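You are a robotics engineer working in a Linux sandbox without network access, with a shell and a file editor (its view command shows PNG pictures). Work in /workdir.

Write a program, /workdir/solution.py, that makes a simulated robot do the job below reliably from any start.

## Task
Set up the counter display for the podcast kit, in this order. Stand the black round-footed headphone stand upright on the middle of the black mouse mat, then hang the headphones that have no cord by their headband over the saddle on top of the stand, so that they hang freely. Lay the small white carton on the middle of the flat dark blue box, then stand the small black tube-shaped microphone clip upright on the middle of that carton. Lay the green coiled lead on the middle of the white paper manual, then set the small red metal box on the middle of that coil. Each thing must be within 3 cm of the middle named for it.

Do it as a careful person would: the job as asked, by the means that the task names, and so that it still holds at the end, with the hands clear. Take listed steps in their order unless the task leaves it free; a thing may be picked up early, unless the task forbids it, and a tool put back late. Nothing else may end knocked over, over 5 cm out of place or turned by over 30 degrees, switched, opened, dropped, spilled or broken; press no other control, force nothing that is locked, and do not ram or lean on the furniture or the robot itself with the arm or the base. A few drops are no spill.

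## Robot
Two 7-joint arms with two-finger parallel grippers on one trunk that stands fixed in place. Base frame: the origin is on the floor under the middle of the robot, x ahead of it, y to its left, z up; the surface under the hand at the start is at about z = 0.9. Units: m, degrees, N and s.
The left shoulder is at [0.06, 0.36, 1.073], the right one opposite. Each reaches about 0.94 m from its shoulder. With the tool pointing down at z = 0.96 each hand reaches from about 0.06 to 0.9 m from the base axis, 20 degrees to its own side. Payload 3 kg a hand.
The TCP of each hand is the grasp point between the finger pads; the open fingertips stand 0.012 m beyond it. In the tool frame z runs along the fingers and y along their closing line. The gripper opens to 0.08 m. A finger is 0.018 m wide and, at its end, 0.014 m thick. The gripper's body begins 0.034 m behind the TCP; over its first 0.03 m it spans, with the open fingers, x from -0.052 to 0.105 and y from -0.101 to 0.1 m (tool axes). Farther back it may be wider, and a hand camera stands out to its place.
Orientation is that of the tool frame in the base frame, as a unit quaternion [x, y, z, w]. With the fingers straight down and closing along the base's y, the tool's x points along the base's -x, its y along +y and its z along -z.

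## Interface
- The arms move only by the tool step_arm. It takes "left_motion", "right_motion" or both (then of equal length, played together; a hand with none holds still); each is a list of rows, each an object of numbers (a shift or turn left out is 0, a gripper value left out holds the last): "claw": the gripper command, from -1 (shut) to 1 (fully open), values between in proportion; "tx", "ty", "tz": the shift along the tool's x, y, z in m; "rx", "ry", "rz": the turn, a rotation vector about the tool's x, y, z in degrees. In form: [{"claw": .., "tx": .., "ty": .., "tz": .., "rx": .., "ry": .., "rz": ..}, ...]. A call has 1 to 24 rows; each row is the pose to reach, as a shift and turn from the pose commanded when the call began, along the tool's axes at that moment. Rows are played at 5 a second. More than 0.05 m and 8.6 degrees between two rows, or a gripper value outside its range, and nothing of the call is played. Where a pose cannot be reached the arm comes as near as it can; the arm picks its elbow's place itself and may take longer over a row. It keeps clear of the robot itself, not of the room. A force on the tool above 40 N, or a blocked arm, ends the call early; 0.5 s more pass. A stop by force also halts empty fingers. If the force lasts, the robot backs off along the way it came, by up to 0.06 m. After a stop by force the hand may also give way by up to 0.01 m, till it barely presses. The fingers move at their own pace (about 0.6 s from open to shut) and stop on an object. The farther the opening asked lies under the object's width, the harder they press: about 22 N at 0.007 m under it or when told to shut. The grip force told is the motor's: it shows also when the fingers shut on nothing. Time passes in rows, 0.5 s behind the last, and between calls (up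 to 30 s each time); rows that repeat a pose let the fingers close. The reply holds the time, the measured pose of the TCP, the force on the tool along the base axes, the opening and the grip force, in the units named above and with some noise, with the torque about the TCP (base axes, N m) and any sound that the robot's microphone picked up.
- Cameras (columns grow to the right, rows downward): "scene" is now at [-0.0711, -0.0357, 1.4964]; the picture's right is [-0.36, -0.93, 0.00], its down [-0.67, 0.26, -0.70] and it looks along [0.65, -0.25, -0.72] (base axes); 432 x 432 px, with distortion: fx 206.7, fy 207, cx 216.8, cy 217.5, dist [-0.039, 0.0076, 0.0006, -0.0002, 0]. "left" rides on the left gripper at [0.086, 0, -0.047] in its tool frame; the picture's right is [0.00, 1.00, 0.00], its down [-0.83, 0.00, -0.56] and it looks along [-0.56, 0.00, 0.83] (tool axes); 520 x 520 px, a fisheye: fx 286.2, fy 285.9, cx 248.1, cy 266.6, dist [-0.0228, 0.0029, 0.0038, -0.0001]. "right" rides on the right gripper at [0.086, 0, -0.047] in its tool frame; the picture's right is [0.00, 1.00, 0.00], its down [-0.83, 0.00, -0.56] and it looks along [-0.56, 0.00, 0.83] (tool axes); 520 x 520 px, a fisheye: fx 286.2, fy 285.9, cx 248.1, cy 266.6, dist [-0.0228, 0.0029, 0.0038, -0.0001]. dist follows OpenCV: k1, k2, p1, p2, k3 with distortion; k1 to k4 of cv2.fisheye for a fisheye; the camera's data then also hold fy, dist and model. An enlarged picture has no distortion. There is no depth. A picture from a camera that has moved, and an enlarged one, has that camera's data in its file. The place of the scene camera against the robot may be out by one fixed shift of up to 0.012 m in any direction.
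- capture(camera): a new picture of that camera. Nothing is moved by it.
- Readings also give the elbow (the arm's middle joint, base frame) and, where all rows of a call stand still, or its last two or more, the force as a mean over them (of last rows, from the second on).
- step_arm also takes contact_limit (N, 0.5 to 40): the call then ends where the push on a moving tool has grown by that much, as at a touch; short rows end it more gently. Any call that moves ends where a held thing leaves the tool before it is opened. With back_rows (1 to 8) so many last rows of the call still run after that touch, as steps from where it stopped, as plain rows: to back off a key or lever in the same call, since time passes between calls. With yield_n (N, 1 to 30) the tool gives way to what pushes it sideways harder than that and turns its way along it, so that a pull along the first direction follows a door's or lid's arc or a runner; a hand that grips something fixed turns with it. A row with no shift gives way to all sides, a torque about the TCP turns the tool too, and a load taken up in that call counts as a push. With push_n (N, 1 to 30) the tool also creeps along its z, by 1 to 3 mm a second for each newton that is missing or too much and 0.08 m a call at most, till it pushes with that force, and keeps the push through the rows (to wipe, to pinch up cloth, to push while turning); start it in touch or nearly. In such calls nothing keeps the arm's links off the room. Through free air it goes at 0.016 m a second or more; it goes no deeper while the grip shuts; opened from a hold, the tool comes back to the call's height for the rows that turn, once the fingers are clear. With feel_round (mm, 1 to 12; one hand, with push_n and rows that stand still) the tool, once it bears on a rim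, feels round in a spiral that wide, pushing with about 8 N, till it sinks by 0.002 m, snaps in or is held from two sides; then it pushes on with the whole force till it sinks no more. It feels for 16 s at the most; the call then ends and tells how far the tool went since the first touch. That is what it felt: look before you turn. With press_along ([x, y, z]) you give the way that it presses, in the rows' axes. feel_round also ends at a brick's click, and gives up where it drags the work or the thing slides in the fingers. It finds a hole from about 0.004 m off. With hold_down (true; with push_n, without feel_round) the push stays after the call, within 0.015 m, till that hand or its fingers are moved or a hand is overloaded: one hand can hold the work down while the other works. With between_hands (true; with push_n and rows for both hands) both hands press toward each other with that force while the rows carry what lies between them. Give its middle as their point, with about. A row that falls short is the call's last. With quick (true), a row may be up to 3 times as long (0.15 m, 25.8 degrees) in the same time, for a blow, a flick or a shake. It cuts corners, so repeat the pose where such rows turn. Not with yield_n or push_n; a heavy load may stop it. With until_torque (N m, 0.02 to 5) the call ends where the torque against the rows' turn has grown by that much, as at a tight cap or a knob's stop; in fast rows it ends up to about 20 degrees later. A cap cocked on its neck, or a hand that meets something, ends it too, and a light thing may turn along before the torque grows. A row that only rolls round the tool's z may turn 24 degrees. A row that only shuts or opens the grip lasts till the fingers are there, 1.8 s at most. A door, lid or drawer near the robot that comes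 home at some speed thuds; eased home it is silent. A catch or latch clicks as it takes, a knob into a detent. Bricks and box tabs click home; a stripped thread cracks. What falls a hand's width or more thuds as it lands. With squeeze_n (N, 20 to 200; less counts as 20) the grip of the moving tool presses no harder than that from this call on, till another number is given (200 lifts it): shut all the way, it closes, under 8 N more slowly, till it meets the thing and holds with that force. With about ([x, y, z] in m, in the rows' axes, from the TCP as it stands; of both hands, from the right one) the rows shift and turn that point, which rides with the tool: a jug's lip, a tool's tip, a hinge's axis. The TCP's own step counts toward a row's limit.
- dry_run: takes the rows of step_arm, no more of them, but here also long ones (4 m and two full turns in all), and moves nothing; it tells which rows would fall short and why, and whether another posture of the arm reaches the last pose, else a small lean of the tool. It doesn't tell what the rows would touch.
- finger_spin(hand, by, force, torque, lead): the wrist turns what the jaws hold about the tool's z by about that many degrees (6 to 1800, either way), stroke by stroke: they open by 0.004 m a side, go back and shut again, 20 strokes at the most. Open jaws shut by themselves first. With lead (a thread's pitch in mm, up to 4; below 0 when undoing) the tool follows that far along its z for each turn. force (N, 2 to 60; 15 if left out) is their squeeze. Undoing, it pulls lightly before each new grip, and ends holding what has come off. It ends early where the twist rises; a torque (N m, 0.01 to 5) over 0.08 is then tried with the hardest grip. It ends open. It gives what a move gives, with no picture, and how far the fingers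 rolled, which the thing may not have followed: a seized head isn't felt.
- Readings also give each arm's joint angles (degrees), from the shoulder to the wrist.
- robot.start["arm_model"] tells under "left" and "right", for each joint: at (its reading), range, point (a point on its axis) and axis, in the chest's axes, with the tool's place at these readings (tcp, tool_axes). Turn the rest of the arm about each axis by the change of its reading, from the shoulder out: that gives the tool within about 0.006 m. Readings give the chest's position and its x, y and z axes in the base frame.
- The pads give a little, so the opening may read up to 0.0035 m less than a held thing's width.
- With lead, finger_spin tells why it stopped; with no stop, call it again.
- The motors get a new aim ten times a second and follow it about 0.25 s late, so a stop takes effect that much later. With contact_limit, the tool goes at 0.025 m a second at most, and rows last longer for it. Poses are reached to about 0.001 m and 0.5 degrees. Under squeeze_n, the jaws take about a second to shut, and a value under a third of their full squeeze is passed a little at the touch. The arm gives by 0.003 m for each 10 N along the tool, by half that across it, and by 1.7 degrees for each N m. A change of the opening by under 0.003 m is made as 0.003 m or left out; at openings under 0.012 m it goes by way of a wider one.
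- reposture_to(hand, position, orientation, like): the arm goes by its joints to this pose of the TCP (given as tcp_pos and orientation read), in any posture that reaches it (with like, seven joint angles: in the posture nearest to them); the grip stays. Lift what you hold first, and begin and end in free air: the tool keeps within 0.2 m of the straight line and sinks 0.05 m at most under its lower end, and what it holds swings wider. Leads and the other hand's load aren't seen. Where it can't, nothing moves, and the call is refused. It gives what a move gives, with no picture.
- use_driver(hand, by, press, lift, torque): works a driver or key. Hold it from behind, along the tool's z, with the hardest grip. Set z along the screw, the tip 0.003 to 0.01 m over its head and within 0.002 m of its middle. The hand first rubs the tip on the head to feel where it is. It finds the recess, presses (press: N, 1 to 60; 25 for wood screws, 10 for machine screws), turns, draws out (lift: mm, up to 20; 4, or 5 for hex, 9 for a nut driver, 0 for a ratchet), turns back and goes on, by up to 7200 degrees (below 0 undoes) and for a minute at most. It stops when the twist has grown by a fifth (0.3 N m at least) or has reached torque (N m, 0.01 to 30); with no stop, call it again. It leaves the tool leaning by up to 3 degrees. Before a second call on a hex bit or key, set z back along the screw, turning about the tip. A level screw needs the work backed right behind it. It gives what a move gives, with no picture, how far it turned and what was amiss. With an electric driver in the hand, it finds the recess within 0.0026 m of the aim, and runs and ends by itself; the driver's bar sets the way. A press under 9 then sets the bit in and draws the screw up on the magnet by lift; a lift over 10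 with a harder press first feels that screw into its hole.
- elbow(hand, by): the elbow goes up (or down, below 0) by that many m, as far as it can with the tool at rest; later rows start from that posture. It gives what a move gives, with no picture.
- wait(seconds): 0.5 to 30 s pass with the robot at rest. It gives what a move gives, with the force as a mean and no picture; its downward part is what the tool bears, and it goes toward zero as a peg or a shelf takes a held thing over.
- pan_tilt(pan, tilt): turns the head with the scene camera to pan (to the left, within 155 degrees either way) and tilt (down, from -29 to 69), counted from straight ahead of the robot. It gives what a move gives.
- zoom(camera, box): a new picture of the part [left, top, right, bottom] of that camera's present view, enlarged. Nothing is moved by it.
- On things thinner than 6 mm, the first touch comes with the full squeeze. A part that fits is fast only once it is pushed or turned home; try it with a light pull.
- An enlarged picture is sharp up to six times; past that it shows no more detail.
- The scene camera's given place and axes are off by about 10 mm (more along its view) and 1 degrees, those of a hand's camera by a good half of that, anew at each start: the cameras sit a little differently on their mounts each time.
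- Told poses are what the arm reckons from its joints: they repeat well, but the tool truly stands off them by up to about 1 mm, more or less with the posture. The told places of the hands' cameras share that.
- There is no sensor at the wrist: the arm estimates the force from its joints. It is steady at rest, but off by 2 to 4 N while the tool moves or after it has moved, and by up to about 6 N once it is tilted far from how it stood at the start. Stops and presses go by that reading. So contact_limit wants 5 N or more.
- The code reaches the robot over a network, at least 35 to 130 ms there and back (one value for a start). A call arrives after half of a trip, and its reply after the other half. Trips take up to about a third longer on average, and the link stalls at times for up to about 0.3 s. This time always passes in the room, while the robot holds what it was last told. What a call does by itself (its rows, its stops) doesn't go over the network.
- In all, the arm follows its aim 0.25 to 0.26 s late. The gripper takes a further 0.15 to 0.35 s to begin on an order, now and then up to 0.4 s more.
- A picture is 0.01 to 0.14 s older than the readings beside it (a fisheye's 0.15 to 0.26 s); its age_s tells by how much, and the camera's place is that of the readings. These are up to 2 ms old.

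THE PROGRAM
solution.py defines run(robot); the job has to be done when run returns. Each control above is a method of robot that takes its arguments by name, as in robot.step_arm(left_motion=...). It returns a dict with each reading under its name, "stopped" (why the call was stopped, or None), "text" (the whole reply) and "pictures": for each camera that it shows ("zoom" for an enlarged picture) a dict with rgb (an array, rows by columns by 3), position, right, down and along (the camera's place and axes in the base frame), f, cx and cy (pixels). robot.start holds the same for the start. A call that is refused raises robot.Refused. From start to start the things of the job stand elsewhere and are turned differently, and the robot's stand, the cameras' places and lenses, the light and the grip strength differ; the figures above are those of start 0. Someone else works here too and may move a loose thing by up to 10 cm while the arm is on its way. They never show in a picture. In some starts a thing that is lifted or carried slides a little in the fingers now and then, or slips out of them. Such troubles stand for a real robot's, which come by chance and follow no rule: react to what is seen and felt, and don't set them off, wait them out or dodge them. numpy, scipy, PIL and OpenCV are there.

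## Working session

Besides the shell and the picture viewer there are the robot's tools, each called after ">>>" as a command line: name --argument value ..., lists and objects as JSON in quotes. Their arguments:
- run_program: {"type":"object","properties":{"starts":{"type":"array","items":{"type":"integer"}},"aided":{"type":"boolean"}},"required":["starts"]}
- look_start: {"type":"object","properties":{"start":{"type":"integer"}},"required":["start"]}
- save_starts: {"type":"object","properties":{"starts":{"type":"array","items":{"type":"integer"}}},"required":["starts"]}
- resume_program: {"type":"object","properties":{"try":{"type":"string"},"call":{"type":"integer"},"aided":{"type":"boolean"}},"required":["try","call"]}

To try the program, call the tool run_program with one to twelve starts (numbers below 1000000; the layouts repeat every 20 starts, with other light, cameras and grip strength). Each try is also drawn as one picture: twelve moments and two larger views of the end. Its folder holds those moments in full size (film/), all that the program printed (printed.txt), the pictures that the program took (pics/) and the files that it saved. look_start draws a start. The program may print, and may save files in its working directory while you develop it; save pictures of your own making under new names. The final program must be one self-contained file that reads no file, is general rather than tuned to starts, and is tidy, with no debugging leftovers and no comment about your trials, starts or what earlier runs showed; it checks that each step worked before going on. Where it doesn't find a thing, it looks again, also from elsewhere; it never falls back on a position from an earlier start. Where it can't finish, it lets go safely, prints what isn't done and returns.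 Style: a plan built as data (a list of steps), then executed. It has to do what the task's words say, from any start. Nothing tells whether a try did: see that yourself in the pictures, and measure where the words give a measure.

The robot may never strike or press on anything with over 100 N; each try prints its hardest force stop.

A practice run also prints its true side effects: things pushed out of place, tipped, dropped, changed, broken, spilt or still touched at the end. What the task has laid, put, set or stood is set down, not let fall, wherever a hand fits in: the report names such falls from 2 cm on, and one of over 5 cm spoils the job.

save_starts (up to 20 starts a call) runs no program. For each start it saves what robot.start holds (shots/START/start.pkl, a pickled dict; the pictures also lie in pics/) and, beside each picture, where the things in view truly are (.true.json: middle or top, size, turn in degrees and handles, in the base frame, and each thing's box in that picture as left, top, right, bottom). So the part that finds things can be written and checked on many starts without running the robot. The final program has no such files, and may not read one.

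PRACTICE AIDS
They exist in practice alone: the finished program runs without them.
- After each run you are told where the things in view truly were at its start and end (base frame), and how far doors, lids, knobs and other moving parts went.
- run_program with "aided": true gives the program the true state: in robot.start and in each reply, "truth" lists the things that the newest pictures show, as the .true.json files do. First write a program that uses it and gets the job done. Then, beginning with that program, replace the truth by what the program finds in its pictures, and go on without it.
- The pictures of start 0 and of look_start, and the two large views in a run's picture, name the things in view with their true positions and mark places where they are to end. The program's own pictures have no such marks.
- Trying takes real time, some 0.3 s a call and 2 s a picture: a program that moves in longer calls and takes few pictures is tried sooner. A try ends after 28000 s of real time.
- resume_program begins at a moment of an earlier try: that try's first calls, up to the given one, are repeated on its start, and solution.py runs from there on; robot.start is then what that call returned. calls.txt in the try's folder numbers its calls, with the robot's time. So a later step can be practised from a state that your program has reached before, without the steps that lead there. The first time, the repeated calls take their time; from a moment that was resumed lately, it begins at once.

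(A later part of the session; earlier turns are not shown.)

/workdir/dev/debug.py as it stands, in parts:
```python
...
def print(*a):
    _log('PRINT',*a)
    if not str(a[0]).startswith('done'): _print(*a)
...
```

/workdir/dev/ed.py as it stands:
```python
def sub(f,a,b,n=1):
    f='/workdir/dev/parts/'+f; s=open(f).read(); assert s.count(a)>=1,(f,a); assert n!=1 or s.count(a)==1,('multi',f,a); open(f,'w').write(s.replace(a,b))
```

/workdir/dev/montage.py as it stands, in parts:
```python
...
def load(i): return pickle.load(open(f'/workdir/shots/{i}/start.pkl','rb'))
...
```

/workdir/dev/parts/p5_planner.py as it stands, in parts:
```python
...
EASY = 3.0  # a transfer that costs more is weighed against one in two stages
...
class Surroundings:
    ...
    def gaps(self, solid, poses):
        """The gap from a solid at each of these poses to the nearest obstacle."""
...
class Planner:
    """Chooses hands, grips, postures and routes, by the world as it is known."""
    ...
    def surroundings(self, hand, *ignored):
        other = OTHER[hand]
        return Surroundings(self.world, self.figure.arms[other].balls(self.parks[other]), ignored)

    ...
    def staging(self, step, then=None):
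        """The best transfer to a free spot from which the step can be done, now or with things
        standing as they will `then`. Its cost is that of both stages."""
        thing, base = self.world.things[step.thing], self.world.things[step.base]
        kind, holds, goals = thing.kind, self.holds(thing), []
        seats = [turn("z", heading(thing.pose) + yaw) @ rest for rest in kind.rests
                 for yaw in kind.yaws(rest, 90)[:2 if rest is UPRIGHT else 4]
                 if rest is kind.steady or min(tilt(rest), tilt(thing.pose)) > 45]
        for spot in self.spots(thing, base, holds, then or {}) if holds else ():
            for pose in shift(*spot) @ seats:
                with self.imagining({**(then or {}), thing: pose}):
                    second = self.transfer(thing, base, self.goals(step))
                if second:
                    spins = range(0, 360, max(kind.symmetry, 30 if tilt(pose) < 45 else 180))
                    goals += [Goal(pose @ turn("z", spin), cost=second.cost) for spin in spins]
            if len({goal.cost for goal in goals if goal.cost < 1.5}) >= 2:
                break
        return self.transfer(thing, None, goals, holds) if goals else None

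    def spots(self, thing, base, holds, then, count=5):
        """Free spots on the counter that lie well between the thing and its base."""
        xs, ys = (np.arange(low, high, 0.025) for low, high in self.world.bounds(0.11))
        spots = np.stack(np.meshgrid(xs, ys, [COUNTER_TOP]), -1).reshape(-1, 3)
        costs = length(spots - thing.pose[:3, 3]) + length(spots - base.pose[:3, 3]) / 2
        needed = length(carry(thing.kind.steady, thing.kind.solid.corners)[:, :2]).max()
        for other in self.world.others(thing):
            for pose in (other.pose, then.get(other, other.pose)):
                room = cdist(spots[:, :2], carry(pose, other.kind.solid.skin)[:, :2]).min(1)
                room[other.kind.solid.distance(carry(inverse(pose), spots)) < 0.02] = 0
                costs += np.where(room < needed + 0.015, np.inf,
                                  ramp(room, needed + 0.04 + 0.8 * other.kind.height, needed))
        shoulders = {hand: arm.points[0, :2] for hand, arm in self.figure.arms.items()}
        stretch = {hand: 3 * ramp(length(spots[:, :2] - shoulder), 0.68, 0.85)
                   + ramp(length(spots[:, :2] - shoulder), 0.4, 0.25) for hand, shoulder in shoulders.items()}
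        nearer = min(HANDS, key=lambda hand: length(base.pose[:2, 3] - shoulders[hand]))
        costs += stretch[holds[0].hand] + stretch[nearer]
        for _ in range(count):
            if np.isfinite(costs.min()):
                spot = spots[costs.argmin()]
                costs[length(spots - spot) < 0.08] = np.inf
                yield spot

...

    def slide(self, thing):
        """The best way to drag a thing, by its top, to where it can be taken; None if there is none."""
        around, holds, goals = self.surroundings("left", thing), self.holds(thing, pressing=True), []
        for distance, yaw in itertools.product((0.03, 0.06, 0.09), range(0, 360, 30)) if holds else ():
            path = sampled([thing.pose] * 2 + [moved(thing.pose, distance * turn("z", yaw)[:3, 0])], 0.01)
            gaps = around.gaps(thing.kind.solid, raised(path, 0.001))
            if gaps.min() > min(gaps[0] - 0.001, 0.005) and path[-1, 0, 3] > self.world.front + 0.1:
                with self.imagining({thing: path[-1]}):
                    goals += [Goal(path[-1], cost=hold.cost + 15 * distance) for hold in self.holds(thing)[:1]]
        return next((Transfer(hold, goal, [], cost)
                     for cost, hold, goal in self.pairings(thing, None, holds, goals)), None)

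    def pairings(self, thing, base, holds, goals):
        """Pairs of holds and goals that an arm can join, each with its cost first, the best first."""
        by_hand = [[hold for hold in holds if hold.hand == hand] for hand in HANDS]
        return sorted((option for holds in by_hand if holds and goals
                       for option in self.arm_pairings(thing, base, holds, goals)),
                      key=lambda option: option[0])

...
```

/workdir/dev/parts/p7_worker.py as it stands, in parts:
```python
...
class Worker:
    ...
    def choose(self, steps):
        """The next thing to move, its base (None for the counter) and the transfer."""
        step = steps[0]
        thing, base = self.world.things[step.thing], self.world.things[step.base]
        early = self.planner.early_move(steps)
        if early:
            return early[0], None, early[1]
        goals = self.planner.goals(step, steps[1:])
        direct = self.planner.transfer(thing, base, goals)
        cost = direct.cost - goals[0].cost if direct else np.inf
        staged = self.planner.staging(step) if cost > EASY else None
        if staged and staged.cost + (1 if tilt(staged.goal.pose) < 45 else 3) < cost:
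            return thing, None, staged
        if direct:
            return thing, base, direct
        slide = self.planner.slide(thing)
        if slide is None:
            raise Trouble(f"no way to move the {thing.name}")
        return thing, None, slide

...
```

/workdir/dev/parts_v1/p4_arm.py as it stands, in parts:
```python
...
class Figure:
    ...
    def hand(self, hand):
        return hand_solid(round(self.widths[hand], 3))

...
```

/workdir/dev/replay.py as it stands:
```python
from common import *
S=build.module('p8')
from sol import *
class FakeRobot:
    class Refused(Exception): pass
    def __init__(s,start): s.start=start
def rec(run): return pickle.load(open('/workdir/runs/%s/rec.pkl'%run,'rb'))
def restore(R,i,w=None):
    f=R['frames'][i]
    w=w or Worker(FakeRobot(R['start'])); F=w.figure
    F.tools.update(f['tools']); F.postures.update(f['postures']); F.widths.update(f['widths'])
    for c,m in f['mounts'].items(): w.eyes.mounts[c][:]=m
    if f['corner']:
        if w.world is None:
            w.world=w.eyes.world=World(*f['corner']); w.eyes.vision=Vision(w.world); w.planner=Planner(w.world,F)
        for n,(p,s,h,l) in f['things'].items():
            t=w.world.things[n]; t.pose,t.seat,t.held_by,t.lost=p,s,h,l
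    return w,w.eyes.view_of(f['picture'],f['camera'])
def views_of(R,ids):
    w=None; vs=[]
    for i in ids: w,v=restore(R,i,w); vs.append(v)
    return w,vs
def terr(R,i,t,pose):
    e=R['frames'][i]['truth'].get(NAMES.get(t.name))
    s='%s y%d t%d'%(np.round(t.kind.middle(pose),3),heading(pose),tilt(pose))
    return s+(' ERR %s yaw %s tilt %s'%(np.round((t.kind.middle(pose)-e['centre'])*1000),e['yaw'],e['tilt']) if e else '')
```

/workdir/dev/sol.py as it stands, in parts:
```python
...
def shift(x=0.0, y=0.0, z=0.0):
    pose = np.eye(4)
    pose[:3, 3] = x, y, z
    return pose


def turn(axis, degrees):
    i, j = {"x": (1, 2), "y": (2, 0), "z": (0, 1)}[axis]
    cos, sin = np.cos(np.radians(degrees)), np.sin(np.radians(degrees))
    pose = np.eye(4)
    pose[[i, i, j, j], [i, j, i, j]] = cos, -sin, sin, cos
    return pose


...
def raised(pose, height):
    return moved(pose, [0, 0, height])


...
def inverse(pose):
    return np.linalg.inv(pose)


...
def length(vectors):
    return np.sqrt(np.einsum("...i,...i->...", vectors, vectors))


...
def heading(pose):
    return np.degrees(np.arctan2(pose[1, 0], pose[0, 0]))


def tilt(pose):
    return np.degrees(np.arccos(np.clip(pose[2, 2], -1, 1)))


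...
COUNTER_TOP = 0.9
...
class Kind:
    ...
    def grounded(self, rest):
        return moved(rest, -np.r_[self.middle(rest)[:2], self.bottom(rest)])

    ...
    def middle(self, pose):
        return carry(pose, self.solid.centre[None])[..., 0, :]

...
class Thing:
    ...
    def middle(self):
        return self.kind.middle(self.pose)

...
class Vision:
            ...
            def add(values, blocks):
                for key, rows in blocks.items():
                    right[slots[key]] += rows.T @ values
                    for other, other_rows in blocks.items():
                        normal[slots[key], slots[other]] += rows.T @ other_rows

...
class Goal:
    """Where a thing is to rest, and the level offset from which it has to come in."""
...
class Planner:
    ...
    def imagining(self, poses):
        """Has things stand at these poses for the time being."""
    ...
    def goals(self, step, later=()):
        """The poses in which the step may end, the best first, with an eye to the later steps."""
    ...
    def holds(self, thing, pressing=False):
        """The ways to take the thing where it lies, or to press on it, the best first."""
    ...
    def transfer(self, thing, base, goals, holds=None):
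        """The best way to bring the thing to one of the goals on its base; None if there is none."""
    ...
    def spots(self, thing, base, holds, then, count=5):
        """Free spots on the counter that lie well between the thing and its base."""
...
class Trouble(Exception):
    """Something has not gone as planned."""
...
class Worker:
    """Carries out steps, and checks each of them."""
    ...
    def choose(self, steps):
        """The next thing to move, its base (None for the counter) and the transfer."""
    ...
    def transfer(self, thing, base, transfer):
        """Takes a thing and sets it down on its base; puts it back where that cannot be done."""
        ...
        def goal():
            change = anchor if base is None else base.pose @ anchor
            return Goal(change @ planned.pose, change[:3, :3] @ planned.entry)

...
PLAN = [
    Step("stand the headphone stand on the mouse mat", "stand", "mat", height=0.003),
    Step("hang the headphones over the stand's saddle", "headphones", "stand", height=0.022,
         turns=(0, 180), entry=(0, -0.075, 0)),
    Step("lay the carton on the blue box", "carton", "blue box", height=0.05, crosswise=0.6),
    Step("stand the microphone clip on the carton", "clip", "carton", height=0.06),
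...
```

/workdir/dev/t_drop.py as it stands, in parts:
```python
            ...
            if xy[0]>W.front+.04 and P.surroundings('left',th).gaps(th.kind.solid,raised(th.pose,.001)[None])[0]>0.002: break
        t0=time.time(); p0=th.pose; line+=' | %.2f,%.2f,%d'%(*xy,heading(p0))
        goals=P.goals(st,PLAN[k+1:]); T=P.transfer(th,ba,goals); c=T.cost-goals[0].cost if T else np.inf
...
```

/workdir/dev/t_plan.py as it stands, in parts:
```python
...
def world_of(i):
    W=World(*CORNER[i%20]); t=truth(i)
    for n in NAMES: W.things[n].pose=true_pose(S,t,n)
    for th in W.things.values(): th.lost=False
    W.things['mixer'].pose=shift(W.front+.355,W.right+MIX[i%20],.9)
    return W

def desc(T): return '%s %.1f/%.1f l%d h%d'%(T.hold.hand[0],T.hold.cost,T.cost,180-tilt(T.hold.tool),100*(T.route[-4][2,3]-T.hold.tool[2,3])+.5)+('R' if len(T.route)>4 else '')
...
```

```bash
cd /workdir/dev; cat > t_62.py <<'E'
from replay import *
R=rec('026_start62'); w,v=restore(R,38); P=w.planner; W=w.world; th=W.things['carton']; st=PLAN[2]
print(th.pose, th.middle())
H=P.holds(th); print(len(H))
seen=set()
for h in H:
    g=inverse(th.pose)@h.tool
    key=(h.hand,tuple(np.round(g[:3,3],3)),tuple(np.round(g[:3,2],2)),tuple(np.round(g[:3,0],2)))
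    if key in seen: continue
    seen.add(key); print(h.hand,'%.1f'%h.cost,np.round(g[:3,3],3),'z',np.round(g[:3,2],2),'x',np.round(g[:3,0],2),'lean %d'%(180-tilt(h.tool)))
print(list(P.spots(th,W.things['blue box'],H,{})))
E
python t_62.py; sed -n 1,215p parts/p6_body.py
```

```text
[[-0.0011 -0.4288  0.9034  0.6395]
 [-0.0009  0.9034  0.4288 -0.0758]
 [-1.     -0.0003 -0.0013  0.9352]
 [ 0.      0.      0.      1.    ]] [ 0.6666 -0.0629  0.9351]
89
right 0.1 [-0.019  0.062  0.03 ] z [ 1. -0. -0.] x [0. 1. 0.] lean 0
right 0.1 [-0.019  0.062  0.03 ] z [ 1.  0. -0.] x [ 0. -1. -0.] lean 0
left 0.2 [-0.019  0.062  0.03 ] z [0.97 0.26 0.  ] x [-0.26  0.97  0.  ] lean 14
right 0.2 [-0.019  0.062  0.03 ] z [0.97 0.26 0.  ] x [-0.26  0.97  0.  ] lean 14
right 0.4 [-0.019 -0.062  0.03 ] z [ 1.  0. -0.] x [ 0. -1. -0.] lean 0
right 0.4 [-0.019 -0.062  0.03 ] z [ 1. -0. -0.] x [0. 1. 0.] lean 0
left 0.5 [-0.019  0.062  0.03 ] z [ 1. -0. -0.] x [0. 1. 0.] lean 0
right 0.6 [-0.019 -0.062  0.03 ] z [ 0.97 -0.26 -0.  ] x [-0.26 -0.97 -0.  ] lean 15
right 0.7 [-0.019  0.062  0.03 ] z [ 0.97 -0.26 -0.  ] x [0.26 0.97 0.  ] lean 15
right 0.7 [-0.019  0.062  0.03 ] z [ 0.97 -0.26 -0.  ] x [-0.26 -0.97 -0.  ] lean 15
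right 0.8 [-0.019 -0.062  0.03 ] z [0.97 0.26 0.  ] x [-0.26  0.97  0.  ] lean 14
left 1.3 [-0.019  0.062  0.03 ] z [ 0.97 -0.26 -0.  ] x [0.26 0.97 0.  ] lean 15
left 1.5 [-0.019  0.062  0.03 ] z [ 0.87 -0.5  -0.  ] x [0.5  0.87 0.  ] lean 30
right 1.6 [-0.019 -0.062  0.03 ] z [0.87 0.5  0.  ] x [-0.5   0.87  0.  ] lean 29
right 1.8 [-0.019 -0.062  0.03 ] z [ 0.97  0.26 -0.  ] x [ 0.26 -0.97 -0.  ] lean 14
left 2.0 [-0.019  0.062  0.03 ] z [ 0.71 -0.71 -0.  ] x [0.71 0.71 0.  ] lean 45
left 2.6 [-0.019  0.062  0.03 ] z [ 0.71 -0.71 -0.  ] x [-0.71 -0.71  0.  ] lean 45
right 2.7 [-0.019  0.062  0.03 ] z [ 0.87 -0.5  -0.  ] x [-0.5  -0.87 -0.  ] lean 30
right 2.8 [-0.019  0.062  0.03 ] z [ 0.87 -0.5  -0.  ] x [0.5  0.87 0.  ] lean 30
right 3.7 [-0.019  0.062  0.03 ] z [ 0.71 -0.71 -0.  ] x [-0.71 -0.71  0.  ] lean 45
right 3.8 [-0.019  0.062  0.03 ] z [ 0.71 -0.71 -0.  ] x [0.71 0.71 0.  ] lean 45
right 5.6 [-0.019 -0.062  0.03 ] z [0.71 0.71 0.  ] x [-0.71  0.71  0.  ] lean 44
[array([ 0.509, -0.461,  0.9  ]), array([ 0.434, -0.511,  0.9  ]), array([ 0.509, -0.561,  0.9  ]), array([ 0.434, -0.411,  0.9  ]), array([ 0.584, -0.511,  0.9  ])]
# ------------------------------------------------------------------------------------------------
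# Moving and looking
# ------------------------------------------------------------------------------------------------

CAMERAS = (*HANDS, "scene")
MOST_ROWS = 24
TOUCH = 6  # N
PLAIN, SURE, LIKELY, GONE = 0.9, 0.8, 0.65, 0.45  # shares of an outline that pictures bear out
ENOUGH = 25  # points of an outline that tell whether the thing is there
STRAY = (0.25, 2.0)  # how far from its last place a thing is looked for, first and then
LOOKOUTS = {
    "left": [shift(0.38, y, 1.42) @ turn("z", 35) @ POINTING_DOWN for y in (0.15, 0.08, 0.0)],
    "right": [shift(0.36, -0.58, 1.4) @ turn("z", -35) @ POINTING_DOWN],
}


class Trouble(Exception):
    """Something has not gone as planned."""


class Body:
    """The robot's controls, in terms of poses."""

    def __init__(self, robot):
        self.robot, self.figure = robot, Figure(robot.start)

    def call(self, control, **arguments):
        try:
            reply = getattr(self.robot, control)(**arguments)
        except self.robot.Refused as refusal:
            raise Trouble(f"{control} was refused: {refusal}") from refusal
        self.figure.read(reply)
        return reply

    def play(self, hand, poses, opening=None, **options):
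        """Plays the poses as rows; tells why they were stopped, if they were."""
        claw = {} if opening is None else {"claw": 2 * opening / FULL_OPENING - 1}
        for first in range(0, len(poses), MOST_ROWS):
            local = inverse(self.figure.tools[hand]) @ np.array(poses[first:first + MOST_ROWS])
            numbers = np.c_[local[:, :3, 3], np.degrees(rotation_vector(local[:, :3, :3]))].tolist()
            rows = [dict(zip(("tx", "ty", "tz", "rx", "ry", "rz"), row), **claw) for row in numbers]
            stopped = self.call("step_arm", **{hand + "_motion": rows}, **options)["stopped"]
            if stopped:
                return stopped
        return None

    def follow(self, hand, route, opening=None, step=0.045):
        """Moves the tool along a route, easing into and out of each of its legs."""
        poses = []
        for start, end in zip([self.figure.tools[hand]] + list(route), route):
            distance, angle = gap(start, end)
            count = int(np.ceil(1.5 * max(distance / step, angle / 8) - 0.02))
            poses += [between(start, end, 3 * share ** 2 - 2 * share ** 3)
                      for share in np.linspace(0, 1, count + 1)[1:]]
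        stopped = self.play(hand, poses + [route[-1]], opening)
        distance, angle = gap(self.figure.tools[hand], route[-1])
        if stopped or distance > 0.008 or angle > 4:
            raise Trouble(stopped or "the arm fell short of its aim")

    def feel(self, hand, end, step):
        """Moves the tool straight to a pose until it touches something; tells whether it did."""
        stopped = self.play(hand, sampled([self.figure.tools[hand], end], step, 2), contact_limit=TOUCH)
        return bool(stopped)

    def set_jaws(self, hand, opening):
        claw = 2 * opening / FULL_OPENING - 1
        self.call("step_arm", **{hand + "_motion": [{"claw": claw}] * 2})

    def reposture(self, hand, posture):
        tool = self.figure.arms[hand].pose(posture)
        reply = self.call("reposture_to", hand=hand, position=tool[:3, 3].tolist(),
                          orientation=Rotation.from_matrix(tool[:3, :3]).as_quat().tolist(),
                          like=np.degrees(posture).tolist())
        if reply["stopped"]:
            raise Trouble(reply["stopped"])


class Eyes:
    """Takes pictures, and keeps what is known of the things in step with them."""

    def __init__(self, body):
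        self.body, self.figure = body, body.figure
        self.mounts = {camera: np.zeros(6) for camera in CAMERAS}
        self.world = self.vision = None

    def view_of(self, picture, camera):
        view = View(picture, camera, self.mounts[camera])
        view.hide(self.figure.covers(view))
        return view

    def look(self, *cameras):
        return [self.view_of(self.body.call("capture", camera=camera)["pictures"][camera], camera)
                for camera in cameras]

    def jaws_in(self, views):
        """The open pads of the hands whose views these are, each with a view that shows them."""
        return [(Thing("pads", OPEN_PADS, self.figure.tools[view.camera]),
                 View(view.picture, view.camera, view.mount)) for view in views if view.camera in HANDS]

    def find_counter(self, views, jaws):
        """Places the room by the counter's front edge and its right end."""
        Vision(World(0, 0)).calibrate(views, jaws)
        hands = [view for view in views if view.camera in HANDS]
        front, _ = strongest_step(hands, 0, np.arange(0.05, 0.45, 0.002), np.arange(-0.8, 0.6, 0.01))
        right, _ = strongest_step([view for view in views if view.camera == "right"], 1,
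                                  np.arange(-1.45, -0.7, 0.003), front + np.arange(0.03, 0.35, 0.005))
        self.world = World(front, right)
        self.vision = Vision(self.world)

    @staticmethod
    def accept(thing, sighting):
        thing.pose, thing.seat, thing.lost = sighting.pose, sighting.seat, False

    def find_all(self, views, jaws):
        """Finds the things that stand on the counter, the plainest first, and the cameras' offsets."""
        counter = [(COUNTER_TOP, self.world.bounds(0.02))]
        for demanded in (SURE, LIKELY):
            for thing in self.world.things.values():
                if thing.lost:
                    sighting = self.vision.search(thing, views, counter, slack=0.004)
                    if sighting.quality > demanded:
                        self.accept(thing, sighting)
            self.vision.calibrate(views, jaws)
        for thing in self.world.others(None):
            sighting = self.vision.sighting(thing, thing.seated(), views, 0.002)
            self.accept(thing, self.vision.best_twin(thing, sighting, views, 0.002))
        self.vision.calibrate(views, jaws)
        for thing in self.world.others(None):
            if tilt(thing.pose) > 1:
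                thing.seat = thing.pose

    def refit(self, thing, views):
        """The best fit of a resting thing at its known place, or a clearly better one beside it."""
        seat, best, bar = thing.seated(), UNSEEN, -1
        for reaches, handicap in ((REACHES[3:], 0), ((), 0.03), (REACHES, 0.02)):
            sighting = self.vision.sighting(thing, seat, views, 0.003, leeway(0.3), reaches)
            leap = ramp(gap(sighting.pose, seat)[0], 0.004, 0.01) if len(views) == 1 else 0
            score = sighting.quality - handicap - 0.1 * leap
            if score > bar:
                best, bar = sighting, score
            if bar > PLAIN:
                break
        return best

    def seek(self, thing, views, reach):
        """The best sighting of the thing within reach of its last place, resting in any way."""
        bounds = self.world.bounds()
        if thing.pose is not None:
            around = thing.middle()[:2, None] + [-reach, reach]
            bounds = np.clip(around, bounds[:, :1], bounds[:, 1:])
        sighting = self.vision.search(thing, views, self.world.floors(thing, bounds), thing.kind.rests)
        if sighting.quality > GONE:
            sighting = self.vision.best_twin(thing, sighting, views, 0.003)
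            if tilt(sighting.pose) > 45:
                sighting = self.vision.loose_fit(thing, sighting.pose, views, REACHES[2:] + REACHES[3:])
        if 0.3 < sighting.quality < 0.95:
            sighting = self.vision.askew(thing, sighting, views)
        return sighting

    def locate(self, thing, views):
        """Puts a lost thing where the views show it best; tells how well they do."""
        best = UNSEEN
        if thing.pose is not None and not thing.fell and self.vision.credible(thing, thing.pose, views):
            best = self.refit(thing, views)
        bar = max(best.quality + 0.1, LIKELY)
        for reach in STRAY:
            elsewhere = self.seek(thing, views, reach)
            if elsewhere.quality > max(bar, best.quality):
                best = elsewhere
            if best.quality > SURE:
                break
        if best.quality > LIKELY:
            if thing.pose is not None and gap(best.pose, thing.pose)[0] > 0.01:
                thing.alarms = 0
            self.accept(thing, best)
        return best.quality

    @staticmethod
    def judge(thing, quality, demanded):
        """Marks a thing as lost if it shows too poorly; each false alarm makes that less strict."""
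        if quality < demanded - 0.12 * thing.alarms:
            thing.lost, thing.alarms = True, thing.alarms + 1

    def follow(self, thing, views, demanded):
        """Brings a resting thing's pose up to date, or marks it as lost."""
        sighting = self.refit(thing, views)
        if sighting.tested > ENOUGH:
            if sighting.quality > LIKELY:
                self.accept(thing, sighting)
            self.judge(thing, sighting.quality, demanded)

    def check_others(self, thing, views):
        """Raises Trouble if one of the other things, being well in view, has left its place."""
        for other in self.world.others(thing):
            quality, tested = self.vision.quality(other, other.pose, views, 0.006)
            if tested > max(ENOUGH, other.kind.solid.radius / 0.0015):
                self.judge(other, quality, GONE)
                if other.lost:
                    raise Trouble(f"{other.name} not where it was")

    def check_top(self, thing, view):
        """Raises Trouble if a box that fell, and seems to lie as it did, shows its side on top."""
        if thing.fell and thing.kind.printed and tilt(thing.pose) < 10:
            sighting = self.vision.on_side(thing, view)
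            if sighting:
                self.accept(thing, sighting)
                raise Trouble(f"{thing.name} lying on its side")

    def follow_held(self, thing, views):
        """Brings the pose of a thing in the hand up to date, where it has slid down in the fingers."""
        axes = self.figure.tools[thing.held_by][:3, :3]
        pose = self.vision.refine(thing, thing.pose, views, np.array([0.005, 0.001, 0.005, 2, 8, 2]), axes)
        before, after = (self.vision.quality(thing, place, views)[0] for place in (thing.pose, pose))
        if after > max(before + 0.2, LIKELY) and thing.kind.middle(pose)[2] < thing.middle()[2] + 0.003:
            thing.pose = pose
```

```bash
cd /workdir/dev; cat > t_62.py <<'E'
from replay import *
R=rec('026_start62'); w,v=restore(R,38); P=w.planner; W=w.world; th=W.things['carton']; st=PLAN[2]; ba=W.things['blue box']
H=P.holds(th); kind=th.kind
for spot in P.spots(th,ba,H,{}):
    line=str(spot)
    for yaw in range(0,360,45):
        pose=shift(*spot)@turn('z',heading(th.pose)+yaw)@kind.rests[1]
        t0=time.time()
        F=P.transfer(th,None,[Goal(pose@turn('z',s)) for s in (0,180)],H); t1=time.time()
        with P.imagining({th:pose}): S2=P.transfer(th,ba,P.goals(st))
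        line+=' | %s %s %.1f+%.1fs'%('%s%.1f'%(F.hold.hand[0],F.cost) if F else '-','%s%.1f'%(S2.hold.hand[0],S2.cost) if S2 else '-',t1-t0,time.time()-t1)
    print(line,flush=True)
E
python t_62.py; cat parts/p4_arm.py
```

```text
[ 0.509 -0.461  0.9  ] | r3.1 - 1.8+8.7s | r3.6 - 1.9+0.2s | r3.8 - 1.4+0.2s | - - 0.0+0.1s | r3.4 - 1.4+0.1s | r2.9 - 1.0+0.2s | r2.9 - 1.7+0.2s | r5.6 - 0.4+0.1s
[ 0.434 -0.511  0.9  ] | r3.0 - 0.8+0.2s | r3.3 - 1.8+0.2s | r2.9 - 0.4+0.2s | r2.7 - 0.5+0.2s | r3.0 - 0.5+0.2s | r2.9 - 1.6+0.2s | r2.5 - 1.5+0.1s | r2.6 - 1.3+0.1s
[ 0.509 -0.561  0.9  ] | r3.1 - 1.2+0.2s | r3.3 - 1.5+0.2s | r8.7 - 0.5+0.2s | r6.4 - 3.5+0.2s | r3.2 - 1.3+0.2s | r3.1 - 1.7+0.1s | r4.5 - 0.5+0.1s | r8.0 - 0.8+0.1s
[ 0.434 -0.411  0.9  ] | r2.8 r4.8 1.1+0.2s | r3.0 l8.6 0.7+0.4s | r3.1 - 0.7+0.2s | r2.6 - 0.6+0.2s | r2.8 - 0.5+0.2s | r2.7 - 1.2+0.2s | r2.6 - 1.1+0.2s | r2.6 l5.2 1.3+0.2s
[ 0.584 -0.511  0.9  ] | r4.2 - 1.9+0.1s | r3.7 - 2.6+0.2s | r10.3 - 1.4+0.2s | - - 0.0+0.2s | r3.6 - 2.0+0.2s | r3.1 - 2.0+0.2s | r4.0 - 1.2+0.2s | r8.2 - 0.5+0.2s
# ------------------------------------------------------------------------------------------------
# The arms
# ------------------------------------------------------------------------------------------------

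HANDS = ("left", "right")
OTHER = {"left": "right", "right": "left"}
PALM = [span((-0.034, -0.102, -0.105), (0.034, 0.102, -0.034)),
        span((-0.052, -0.025, -0.11), (0.105, 0.025, -0.034))]
TRUNK = Solid([span((-0.3, -0.1, 0.5), (-0.04, 0.1, 1.62))], spacing=0.5)
ARM_RADII = np.array([0.06] * 13 + [0.045, 0.035, 0.04, 0.055, 0.055, 0.05, 0.055, 0.05, 0.048, 0.032])
HAND_BALLS = np.array([(0, y, -0.07, 0.052) for y in (-0.07, -0.025, 0.025, 0.07)]
                      + [(0.075, 0, -0.06, 0.04), (0, -0.045, -0.012, 0.03), (0, 0.045, -0.012, 0.03)])
ALL_RADII = np.r_[ARM_RADII, HAND_BALLS[:, 3]]


@functools.cache
def hand_solid(opening):
    """The gripper in its tool frame."""
    inner = opening / 2
    fingers = [span((-0.009, side * (inner + near), low), (0.009, side * (inner + far), high))
               for side in (-1, 1) for near, far, low, high in (
                   (0, 0.014, -0.004, 0.012), (0.002, 0.019, -0.012, -0.004), (0.004, 0.025, -0.034, -0.012))]
    return Solid(fingers + PALM)


@functools.cache
def own_hand_solid(opening):
    """What a hand's camera sees of its own gripper, a little enlarged."""
    inner = opening / 2
    fingers = [span((-0.011, side * (inner - 0.003), low), (0.011, side * (inner + far), high))
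               for side in (-1, 1) for far, low, high in ((0.018, -0.01, 0.014), (0.028, -0.04, -0.003))]
    return Solid(fingers + [span((-0.034, -0.105, -0.105), (0.034, 0.105, -0.03))], spacing=0.5)


class Arm:
    """Kinematics of one arm, for whole arrays of postures (joint angles in radians) at once."""

    def __init__(self, model, chest):
        self.at, self.limits = np.radians(model["at"]), np.radians(model["range"])
        self.points = carry(chest, np.array(model["point"]))
        self.axes = unit(np.array(model["axis"])) @ chest[:3, :3].T
        tool = shift(*model["tcp"])
        tool[:3, :3] = Rotation.from_matrix(np.transpose(model["tool_axes"])).as_matrix()
        self.tool = chest @ tool
        self.crosses = np.cross(self.axes[:, None], -np.eye(3))
        self.side = np.sign(self.axes[0, 2])  # the arms are mirror images of each other

    def frames(self, postures):
        """The tool's pose, and a point on each joint's axis with that axis."""
        angles = (postures - self.at)[..., None, None]
        swings = (np.eye(3) + np.sin(angles) * self.crosses
                  + (1 - np.cos(angles)) * (self.crosses @ self.crosses))
        steps = np.zeros(swings.shape[:-2] + (4, 4))
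        steps[..., :3, :3], steps[..., 3, 3] = swings, 1
        steps[..., :3, 3] = self.points - (swings @ self.points[..., None])[..., 0]
        for joint in range(1, 7):
            steps[..., joint, :, :] = steps[..., joint - 1, :, :] @ steps[..., joint, :, :]
        points = (steps[..., :3, :3] @ self.points[..., None])[..., 0] + steps[..., :3, 3]
        axes = (steps[..., :3, :3] @ self.axes[..., None])[..., 0]
        return steps[..., 6, :, :] @ self.tool, points, axes

    def pose(self, postures):
        return self.frames(postures)[0]

    def toward(self, postures, targets, rounds, damping=1e-4):
        """Postures moved toward the targets by the least joint motion, as the arm itself does it."""
        for _ in range(rounds):
            tool, points, axes = self.frames(postures)
            error = np.concatenate([
                targets[..., :3, 3] - tool[..., :3, 3],
                rotation_vector(targets[..., :3, :3] @ np.swapaxes(tool[..., :3, :3], -1, -2))], -1)
            effect = np.concatenate([np.cross(axes, tool[..., None, :3, 3] - points), axes], -1)
            normal = np.swapaxes(effect, -1, -2) @ effect + damping * np.eye(6)
            step = (effect @ np.linalg.solve(normal, error[..., None]))[..., 0]
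            step /= np.maximum(np.abs(step).max(-1, keepdims=True) / 0.5, 1)
            postures = np.clip(postures + step, *self.limits.T)
        return postures

    def balls(self, postures):
        """Centres of balls that cover the arm (ARM_RADII) and then the open hand (ALL_RADII)."""
        tool, points, axes = self.frames(postures)
        shoulder, upper, elbow, wrist, flange = (points[..., i, :] for i in (1, 2, 3, 5, 6))
        fore = wrist - axes[..., 4, :] * (axes[..., 4, :] * (wrist - elbow)).sum(-1, keepdims=True)
        knuckle = flange - 0.107 * tool[..., :3, 2]
        sideways, down = axes[..., 5, :] * self.side, tool[..., :3, 2]
        centres = [shoulder + axes[..., 1, :] * offset for offset in (-0.06, 0.06)]
        centres += [shoulder + (upper - shoulder) * share for share in (0, 0.22, 0.42, 0.6, 0.8)]
        centres += [elbow + axes[..., 3, :] * offset for offset in (-0.055, 0, 0.055)]
        centres += [fore + (wrist - fore) * share + sideways * offset for share, offset in (
            (0.1, 0), (0.25, 0), (0.4, 0), (0.55, 0.05), (0.7, 0.075), (0.85, 0.08), (1, 0.08), (1, 0.01))]
        centres += [(wrist + knuckle) / 2, knuckle, knuckle + 0.04 * down, flange - 0.025 * down,
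                    flange - 0.025 * down - 0.06 * self.side * tool[..., :3, 1]]
        return np.concatenate([np.stack(centres, -2), carry(tool, HAND_BALLS[:, :3])], -2)

    def postures_for(self, targets, swivels=(0, -30, 30, -60, 60)):
        """For each target pose, one posture for each swivel of the elbow; not all of them reach it."""
        targets = np.repeat(targets[:, None], len(swivels), 1)
        way = targets[..., :3, 3] - 0.2 * targets[..., :3, 2] - self.points[0]
        reach = np.hypot(way[..., 0], way[..., 1])
        seeds = np.zeros(targets.shape[:2] + (7,))
        seeds[..., 0] = self.side * np.arctan2(way[..., 1], way[..., 0]) + np.radians(swivels)
        seeds[..., 2] = -0.8 * np.radians(swivels)
        seeds[..., 1] = np.radians(np.interp(reach, [0.25, 0.75], [-25, 45]))
        seeds[..., 3] = np.radians(np.interp(reach, [0.25, 0.75], [145, 55]))
        seeds[..., 5] = np.pi - seeds[..., 1] - seeds[..., 3]
        tool, _, axes = self.frames(seeds)
        roll = np.arctan2((np.cross(tool[..., :3, 1], targets[..., :3, 1]) * axes[..., 6, :]).sum(-1),
                          (tool[..., :3, 1] * targets[..., :3, 1]).sum(-1))
        middle = self.limits[6].mean()
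        seeds[..., 6] = (roll - middle + np.pi) % (2 * np.pi) - np.pi + middle
        return self.toward(self.toward(seeds, targets, 4, 0.01), targets, 6)

    def strain(self, postures, targets):
        """A cost for awkward postures; infinite where they miss their targets."""
        distance, angle = gap(self.pose(postures), targets)
        degrees, (low, high) = np.degrees(postures), np.degrees(self.limits).T
        slack = np.minimum(degrees - low, high - degrees).min(-1)
        cost = (2 * ramp(slack, 20, 0) ** 2 + 1.5 * ramp(degrees[..., 3], 48, 28) ** 2
                + 0.3 * (degrees[..., 2] / 60) ** 2 + 0.2 * (degrees[..., 4] / 60) ** 2)
        missed = (distance > 0.002) | (angle > 1) | (slack < 4) | (degrees[..., 3] < 30)
        return np.where(missed, np.inf, cost)


class Figure:
    """The robot's shape as it stands, from its latest readings."""

    def __init__(self, start):
        chest = shift(*start["chest position"])
        chest[:3, :3] = np.transpose(start["chest axes"])
        self.arms = {hand: Arm(start["arm_model"][hand], chest) for hand in HANDS}
        self.tools, self.postures, self.widths = {}, {}, {}
        self.read(start)

    def read(self, reply):
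        for hand in HANDS:
            if hand + "_tcp_pos" in reply:
                tool = shift(*reply[hand + "_tcp_pos"])
                tool[:3, :3] = Rotation.from_quat(reply[hand + "_orientation"]).as_matrix()
                self.tools[hand], self.widths[hand] = tool, reply[hand + "_width"]
                self.postures[hand] = np.radians(reply[hand + "_joint angles"])

    def hand(self, hand):
        return hand_solid(round(self.widths[hand], 3))

    def covers(self, view):
        """Which of a view's rays meet the robot."""
        rays = view.rays
        covered = np.zeros(len(rays), bool)
        for hand, arm in self.arms.items():
            offsets = arm.balls(self.postures[hand])[:len(ARM_RADII)] - view.position
            distances = length(offsets)
            near_edge = np.sqrt(np.maximum(distances ** 2 - (ARM_RADII + 0.008) ** 2, 0))
            covered |= (rays @ offsets.T > near_edge).any(1)
            solid = self.hand(hand)
            if view.camera == hand:
                solid = own_hand_solid(round(self.widths[hand], 3))
            covered |= np.isfinite(solid.depth(self.tools[hand], view.position, rays))
        return covered
```

```bash
cd /workdir/dev; cat > e.py <<'E'
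from ed import sub
sub('p5_planner.py','''        standing as they will `then`. Its cost is that of both stages."""''','''        standing as they will `then`. Its cost is that of all stages."""''')
sub('p5_planner.py','''                with self.imagining({**(then or {}), thing: pose}):
                    second = self.transfer(thing, base, self.goals(step))
                if second:
                    spins = range(0, 360, max(kind.symmetry, 30 if tilt(pose) < 45 else 180))
                    goals += [Goal(pose @ turn("z", spin), cost=second.cost) for spin in spins]
''','''                spins = range(0, 360, max(kind.symmetry, 30 if tilt(pose) < 45 else 180))
                alike = [Goal(pose @ turn("z", spin)) for spin in spins]
                if self.pairings(thing, None, holds, alike):
                    with self.imagining({**(then or {}), thing: pose}):
                        second = self.transfer(thing, base, self.goals(step)) or self.righting(thing)
                    goals += [replace(goal, cost=second.cost) for goal in alike if second]
''')
sub('p5_planner.py','''    def spots(self''','''    def righting(self, thing):
        """The best transfer that stands a fallen thing upright where it lies; None if there is none."""
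        if tilt(thing.pose) < 45 or thing.kind.axle:
            return None
        spot = shift(*thing.middle()[:2], COUNTER_TOP)
        return self.transfer(thing, None, [Goal(spot @ turn("z", yaw), cost=2 * EASY)
                                           for yaw in range(0, 360, 30)])

    def spots(self''')
E
python e.py; cat > t_62.py <<'E'
from replay import *
from t_plan import desc
R=rec('026_start62'); w,v=restore(R,38); P=w.planner; W=w.world; th=W.things['carton']
for _ in range(4):
    t0=time.time(); t,b,T=w.choose(PLAN[2:]); print(t.name,b and b.name,desc(T),t.kind.middle(T.goal.pose),T.goal.pose[2,:3].round(1),'%.0fs'%(time.time()-t0),flush=True); t.pose=T.goal.pose
    if b: break
E
python t_62.py
cat > t_side.py <<'E'
# offline: random drop poses of the carton on its side; is there a chain of transfers?
from t_plan import *
from replay import FakeRobot
name=sys.argv[1]; rng=np.random.default_rng(int(sys.argv[2])); k=[s.thing for s in PLAN].index(name); st=PLAN[k]
for i in map(int,sys.argv[3:]):
    w=Worker(FakeRobot(load(i))); W=w.world=world_of(i); P=w.planner=Planner(W,w.figure); th,ba=W.things[st.thing],W.things[st.base]
    for j in range(k): W.things[PLAN[j].thing].pose=P.goals(PLAN[j],PLAN[j+1:])[0].pose
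    a,b=th.pose[:2,3].copy(),ba.pose[:2,3]; poses={t:t.pose for t in W.things.values()}
    for _ in range(2):
        for t,p in poses.items(): t.pose=p
        while True:
            xy=a+(b-a)*rng.uniform(0,.8)**1.5+rng.normal(0,.06,2)
            th.pose=shift(*xy,.9)@turn('z',rng.uniform(0,360))@(th.kind.grounded(turn("y",90)) if name=='carton' else th.kind.rests[-1])
            if xy[0]>W.front+.04 and P.surroundings('left',th).gaps(th.kind.solid,raised(th.pose,.001)[None])[0]>0.002: break
        t0=time.time(); line='%.2f,%.2f'%(*xy,)
        for n in range(6):
            try: t,bb,T=w.choose(PLAN[k:])
            except Trouble: line+=' | NONE!! holds %d'%len(P.holds(th)); break
            line+=' | %s %s up%s'%(t.name[:4],desc(T) if T.route else 'SLIDE','xyz'[np.abs(T.goal.pose[2,:3]).argmax()]); t.pose=T.goal.pose
            if bb: break
        else: line+=' LOOP!!'
        print(i,line,'%.0fs'%(time.time()-t0),flush=True)
E
(timeout 560 python t_side.py carton 1 0 1 2 3 4 > /tmp/s1.txt & timeout 560 python t_side.py carton 2 5 6 7 8 9 > /tmp/s2.txt; wait); cat /tmp/s1.txt /tmp/s2.txt
```

```text
carton None r 0.2/7.6 l0 h17 [ 0.434 -0.411  0.98 ] [0. 1. 0.] 27s
carton blue box l 3.1/7.4 l30 h3 [ 0.6423 -0.2602  0.9795] [-0. -0.  1.] 7s
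0 0.71,-0.21 | cart r 0.4/6.9 l14 h8 upy | cart r 2.7/4.5 l14 h3 upz 20s
0 0.67,-0.23 | cart r 0.2/6.1 l14 h3 upy | cart r 2.7/4.4 l14 h3 upz 22s
1 0.76,0.25 | cart l 0.0/6.7 l0 h3 upy | cart l 2.5/5.4 l0 h5 upz 16s
1 0.75,0.28 | cart l 0.2/7.7 l14 h17 upy | cart l 2.6/5.2 l14 h3 upz 20s
2 0.58,0.04 | cart SLIDE upx | cart SLIDE upx | cart SLIDE upx | cart SLIDE upx | cart SLIDE upx | cart SLIDE upx LOOP!! 107s
2 0.60,0.01 | cart r 0.0/7.3 l0 h17 upy | cart l 3.1/7.7 l30 h3 upz 34s
3 0.83,0.23 | cart l 0.1/7.7 l14 h17 upy | cart l 2.6/11.0 l14 h7 upz 24s
3 0.91,0.04 | NONE!! holds 0 8s
4 0.48,0.11 | cart r 0.2/6.9 l14 h13 upy | cart l 2.6/5.0 l14 h3 upz 20s
4 0.54,0.01 | cart r 0.1/6.7 l14 h8 upy | cart l 2.7/5.1 l14 h7 upz 18s
5 0.56,-0.14 | cart l 0.3/7.8 l0 h3 upy | cart l 2.9/7.3 l14 h7 upz 20s
5 0.60,-0.04 | cart l 0.0/5.5 l0 h3 upy | cart r 2.7/5.9 l14 h3 upz 25s
6 0.55,0.12 | cart l 0.2/5.2 l14 h3 upy | cart l 2.7/5.7 l14 h3 upz 21s
6 0.70,0.13 | cart l 0.0/5.3 l0 h3 upy | cart l 3.1/5.8 l30 h3 upz 18s
7 0.67,-0.08 | cart l 0.2/5.2 l14 h3 upy | cart l 3.1/5.8 l30 h3 upz 18s
7 0.71,-0.06 | cart l 0.1/6.0 l14 h10 upy | cart l 3.1/5.8 l30 h3 upz 19s
8 0.80,0.01 | cart l 0.1/5.3 l14 h3 upy | cart l 3.1/5.0 l30 h3 upz 22s
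8 0.65,0.03 | cart l 0.0/6.2 l0 h3 upy | cart l 2.7/5.9 l14 h3 upz 31s
9 0.54,0.11 | cart r 0.0/6.3 l0 h3 upy | cart l 3.1/5.3 l30 h5 upz 26s
9 0.61,0.16 | cart l 0.2/6.3 l14 h3 upy | cart r 2.7/4.6 l14 h3 upz 20s
```

```bash
cd /workdir/dev; cat > e.py <<'E'
from ed import sub
sub('p5_planner.py','''    def slide(self, thing):''','''    def removal(self, thing, base):
        """The best transfer that takes a thing, lying as it does, to a free spot elsewhere."""
        holds = self.holds(thing)
        goals = [Goal(shift(*spot) @ turn("z", yaw) @ thing.kind.grounded(thing.pose), cost=rank)
                 for rank, spot in enumerate(self.spots(thing, base, holds, {}) if holds else ())
                 for yaw in range(0, 360, 45) if length(spot[:2] - thing.middle()[:2]) > 0.05]
        return self.transfer(thing, None, goals, holds)

    def slide(self, thing):''')
sub('p7_worker.py','''        slide = self.planner.slide(thing)
        if slide is None:
            raise Trouble(f"no way to move the {thing.name}")
        return thing, None, slide''','''        freeing = self.planner.removal(thing, base) or self.planner.slide(thing)
        if freeing is None:
            raise Trouble(f"no way to move the {thing.name}")
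        return thing, None, freeing''')
E
python e.py; (timeout 570 python t_side.py carton 1 0 1 2 10 11 12 13 > /tmp/s1.txt & timeout 570 python t_side.py clip 2 0 1 2 3 4 5 6 7 8 9 10 11 > /tmp/s2.txt; wait); cat /tmp/s1.txt /tmp/s2.txt
```

```text
0 0.71,-0.21 | cart r 0.4/6.9 l14 h8 upy | cart r 2.7/4.5 l14 h3 upz 12s
0 0.67,-0.23 | cart r 0.2/6.1 l14 h3 upy | cart r 2.7/4.4 l14 h3 upz 12s
1 0.76,0.25 | cart l 0.0/6.7 l0 h3 upy | cart l 2.5/5.4 l0 h5 upz 9s
1 0.75,0.28 | cart l 0.2/7.7 l14 h17 upy | cart l 2.6/5.2 l14 h3 upz 11s
2 0.58,0.04 | cart r 0.0/2.1 l0 h8 upx | cart r 0.5/6.7 l0 h3 upy | cart l 3.1/7.6 l30 h3 upz 27s
2 0.60,0.01 | cart r 0.0/7.3 l0 h17 upy | cart l 3.1/7.7 l30 h3 upz 19s
10 0.79,0.28 | cart l 0.1/6.7 l0 h3 upy | cart r 3.1/5.2 l30 h5 upz 8s
10 0.87,0.05 | cart l 0.6/6.9 l30 h3 upy | cart r 2.6/4.6 l14 h3 upz 18s
11 0.63,0.10 | cart l 0.2/7.5 l14 h13 upy | cart r 2.7/5.8 l14 h5 upz 12s
11 0.73,0.09 | cart l 0.8/8.0 l14 h17 upy | cart r 2.7/5.8 l14 h5 upz 11s
12 0.73,0.00 | cart l 1.6/8.8 l0 h3 upy | cart r 3.2/5.9 l30 h13 upz 13s
12 0.75,0.01 | cart l 1.1/7.9 l0 h3 upy | cart r 3.2/5.9 l30 h13 upz 16s
13 0.60,0.22 | cart l 0.1/6.6 l14 h3 upy | cart l 2.9/5.2 l14 h3 upz 15s
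13 0.66,0.11 | cart l 0.2/8.5 l14 h13 upy | cart l 2.7/5.1 l14 h5 upz 15s
0 0.36,0.03 | clip l 0.1/2.1 l14 h3 upz | clip r 0.0/0.8 l0 h3 upz 13s
0 0.55,-0.09 | clip r 1.9/3.6 l44 h3 upz 7s
1 0.37,0.51 | clip l 0.7/2.4 l30 h3 upz 1s
1 0.39,0.43 | clip l 1.0/3.9 l0 h3 upz 7s
2 0.54,-0.10 | NONE!! holds 0 3s
2 0.48,0.18 | clip l 0.2/5.3 l14 h5 upz 3s
3 0.38,0.39 | clip r 0.2/6.9 l14 h3 upz 4s
3 0.62,0.17 | clip l 0.7/6.9 l30 h3 upz 4s
4 0.55,0.13 | clip l 0.7/2.9 l30 h3 upz 1s
4 0.57,0.12 | clip l 0.6/2.6 l30 h3 upz 1s
5 0.43,0.36 | NONE!! holds 0 3s
5 0.62,-0.09 | clip r 0.3/5.7 l0 h17 upz 7s
6 0.49,0.13 | clip r 0.2/3.0 l14 h3 upz 2s
6 0.35,0.26 | clip r 0.1/3.0 l14 h3 upz 2s
7 0.46,-0.23 | clip r 5.1/8.8 l30 h10 upy | clip r 0.0/3.5 l0 h3 upz 9s
7 0.44,0.03 | clip r 0.4/5.4 l0 h5 upz 7s
8 0.54,0.25 | clip r 0.3/2.8 l14 h5 upz 1s
8 0.53,0.44 | NONE!! holds 0 1s
9 0.38,0.25 | clip r 0.2/1.4 l14 h3 upz 1s
9 0.41,0.14 | clip r 0.6/2.4 l0 h3 upz 1s
10 0.50,0.36 | clip l 0.2/2.6 l14 h3 upy | clip l 0.7/2.1 l30 h3 upz 12s
10 0.44,0.36 | clip l 0.3/2.1 l14 h3 upz 1s
11 0.31,0.18 | clip r 0.6/6.3 l30 h13 upz 12s
11 0.68,0.14 | clip l 0.2/3.2 l14 h3 upz 1s
```

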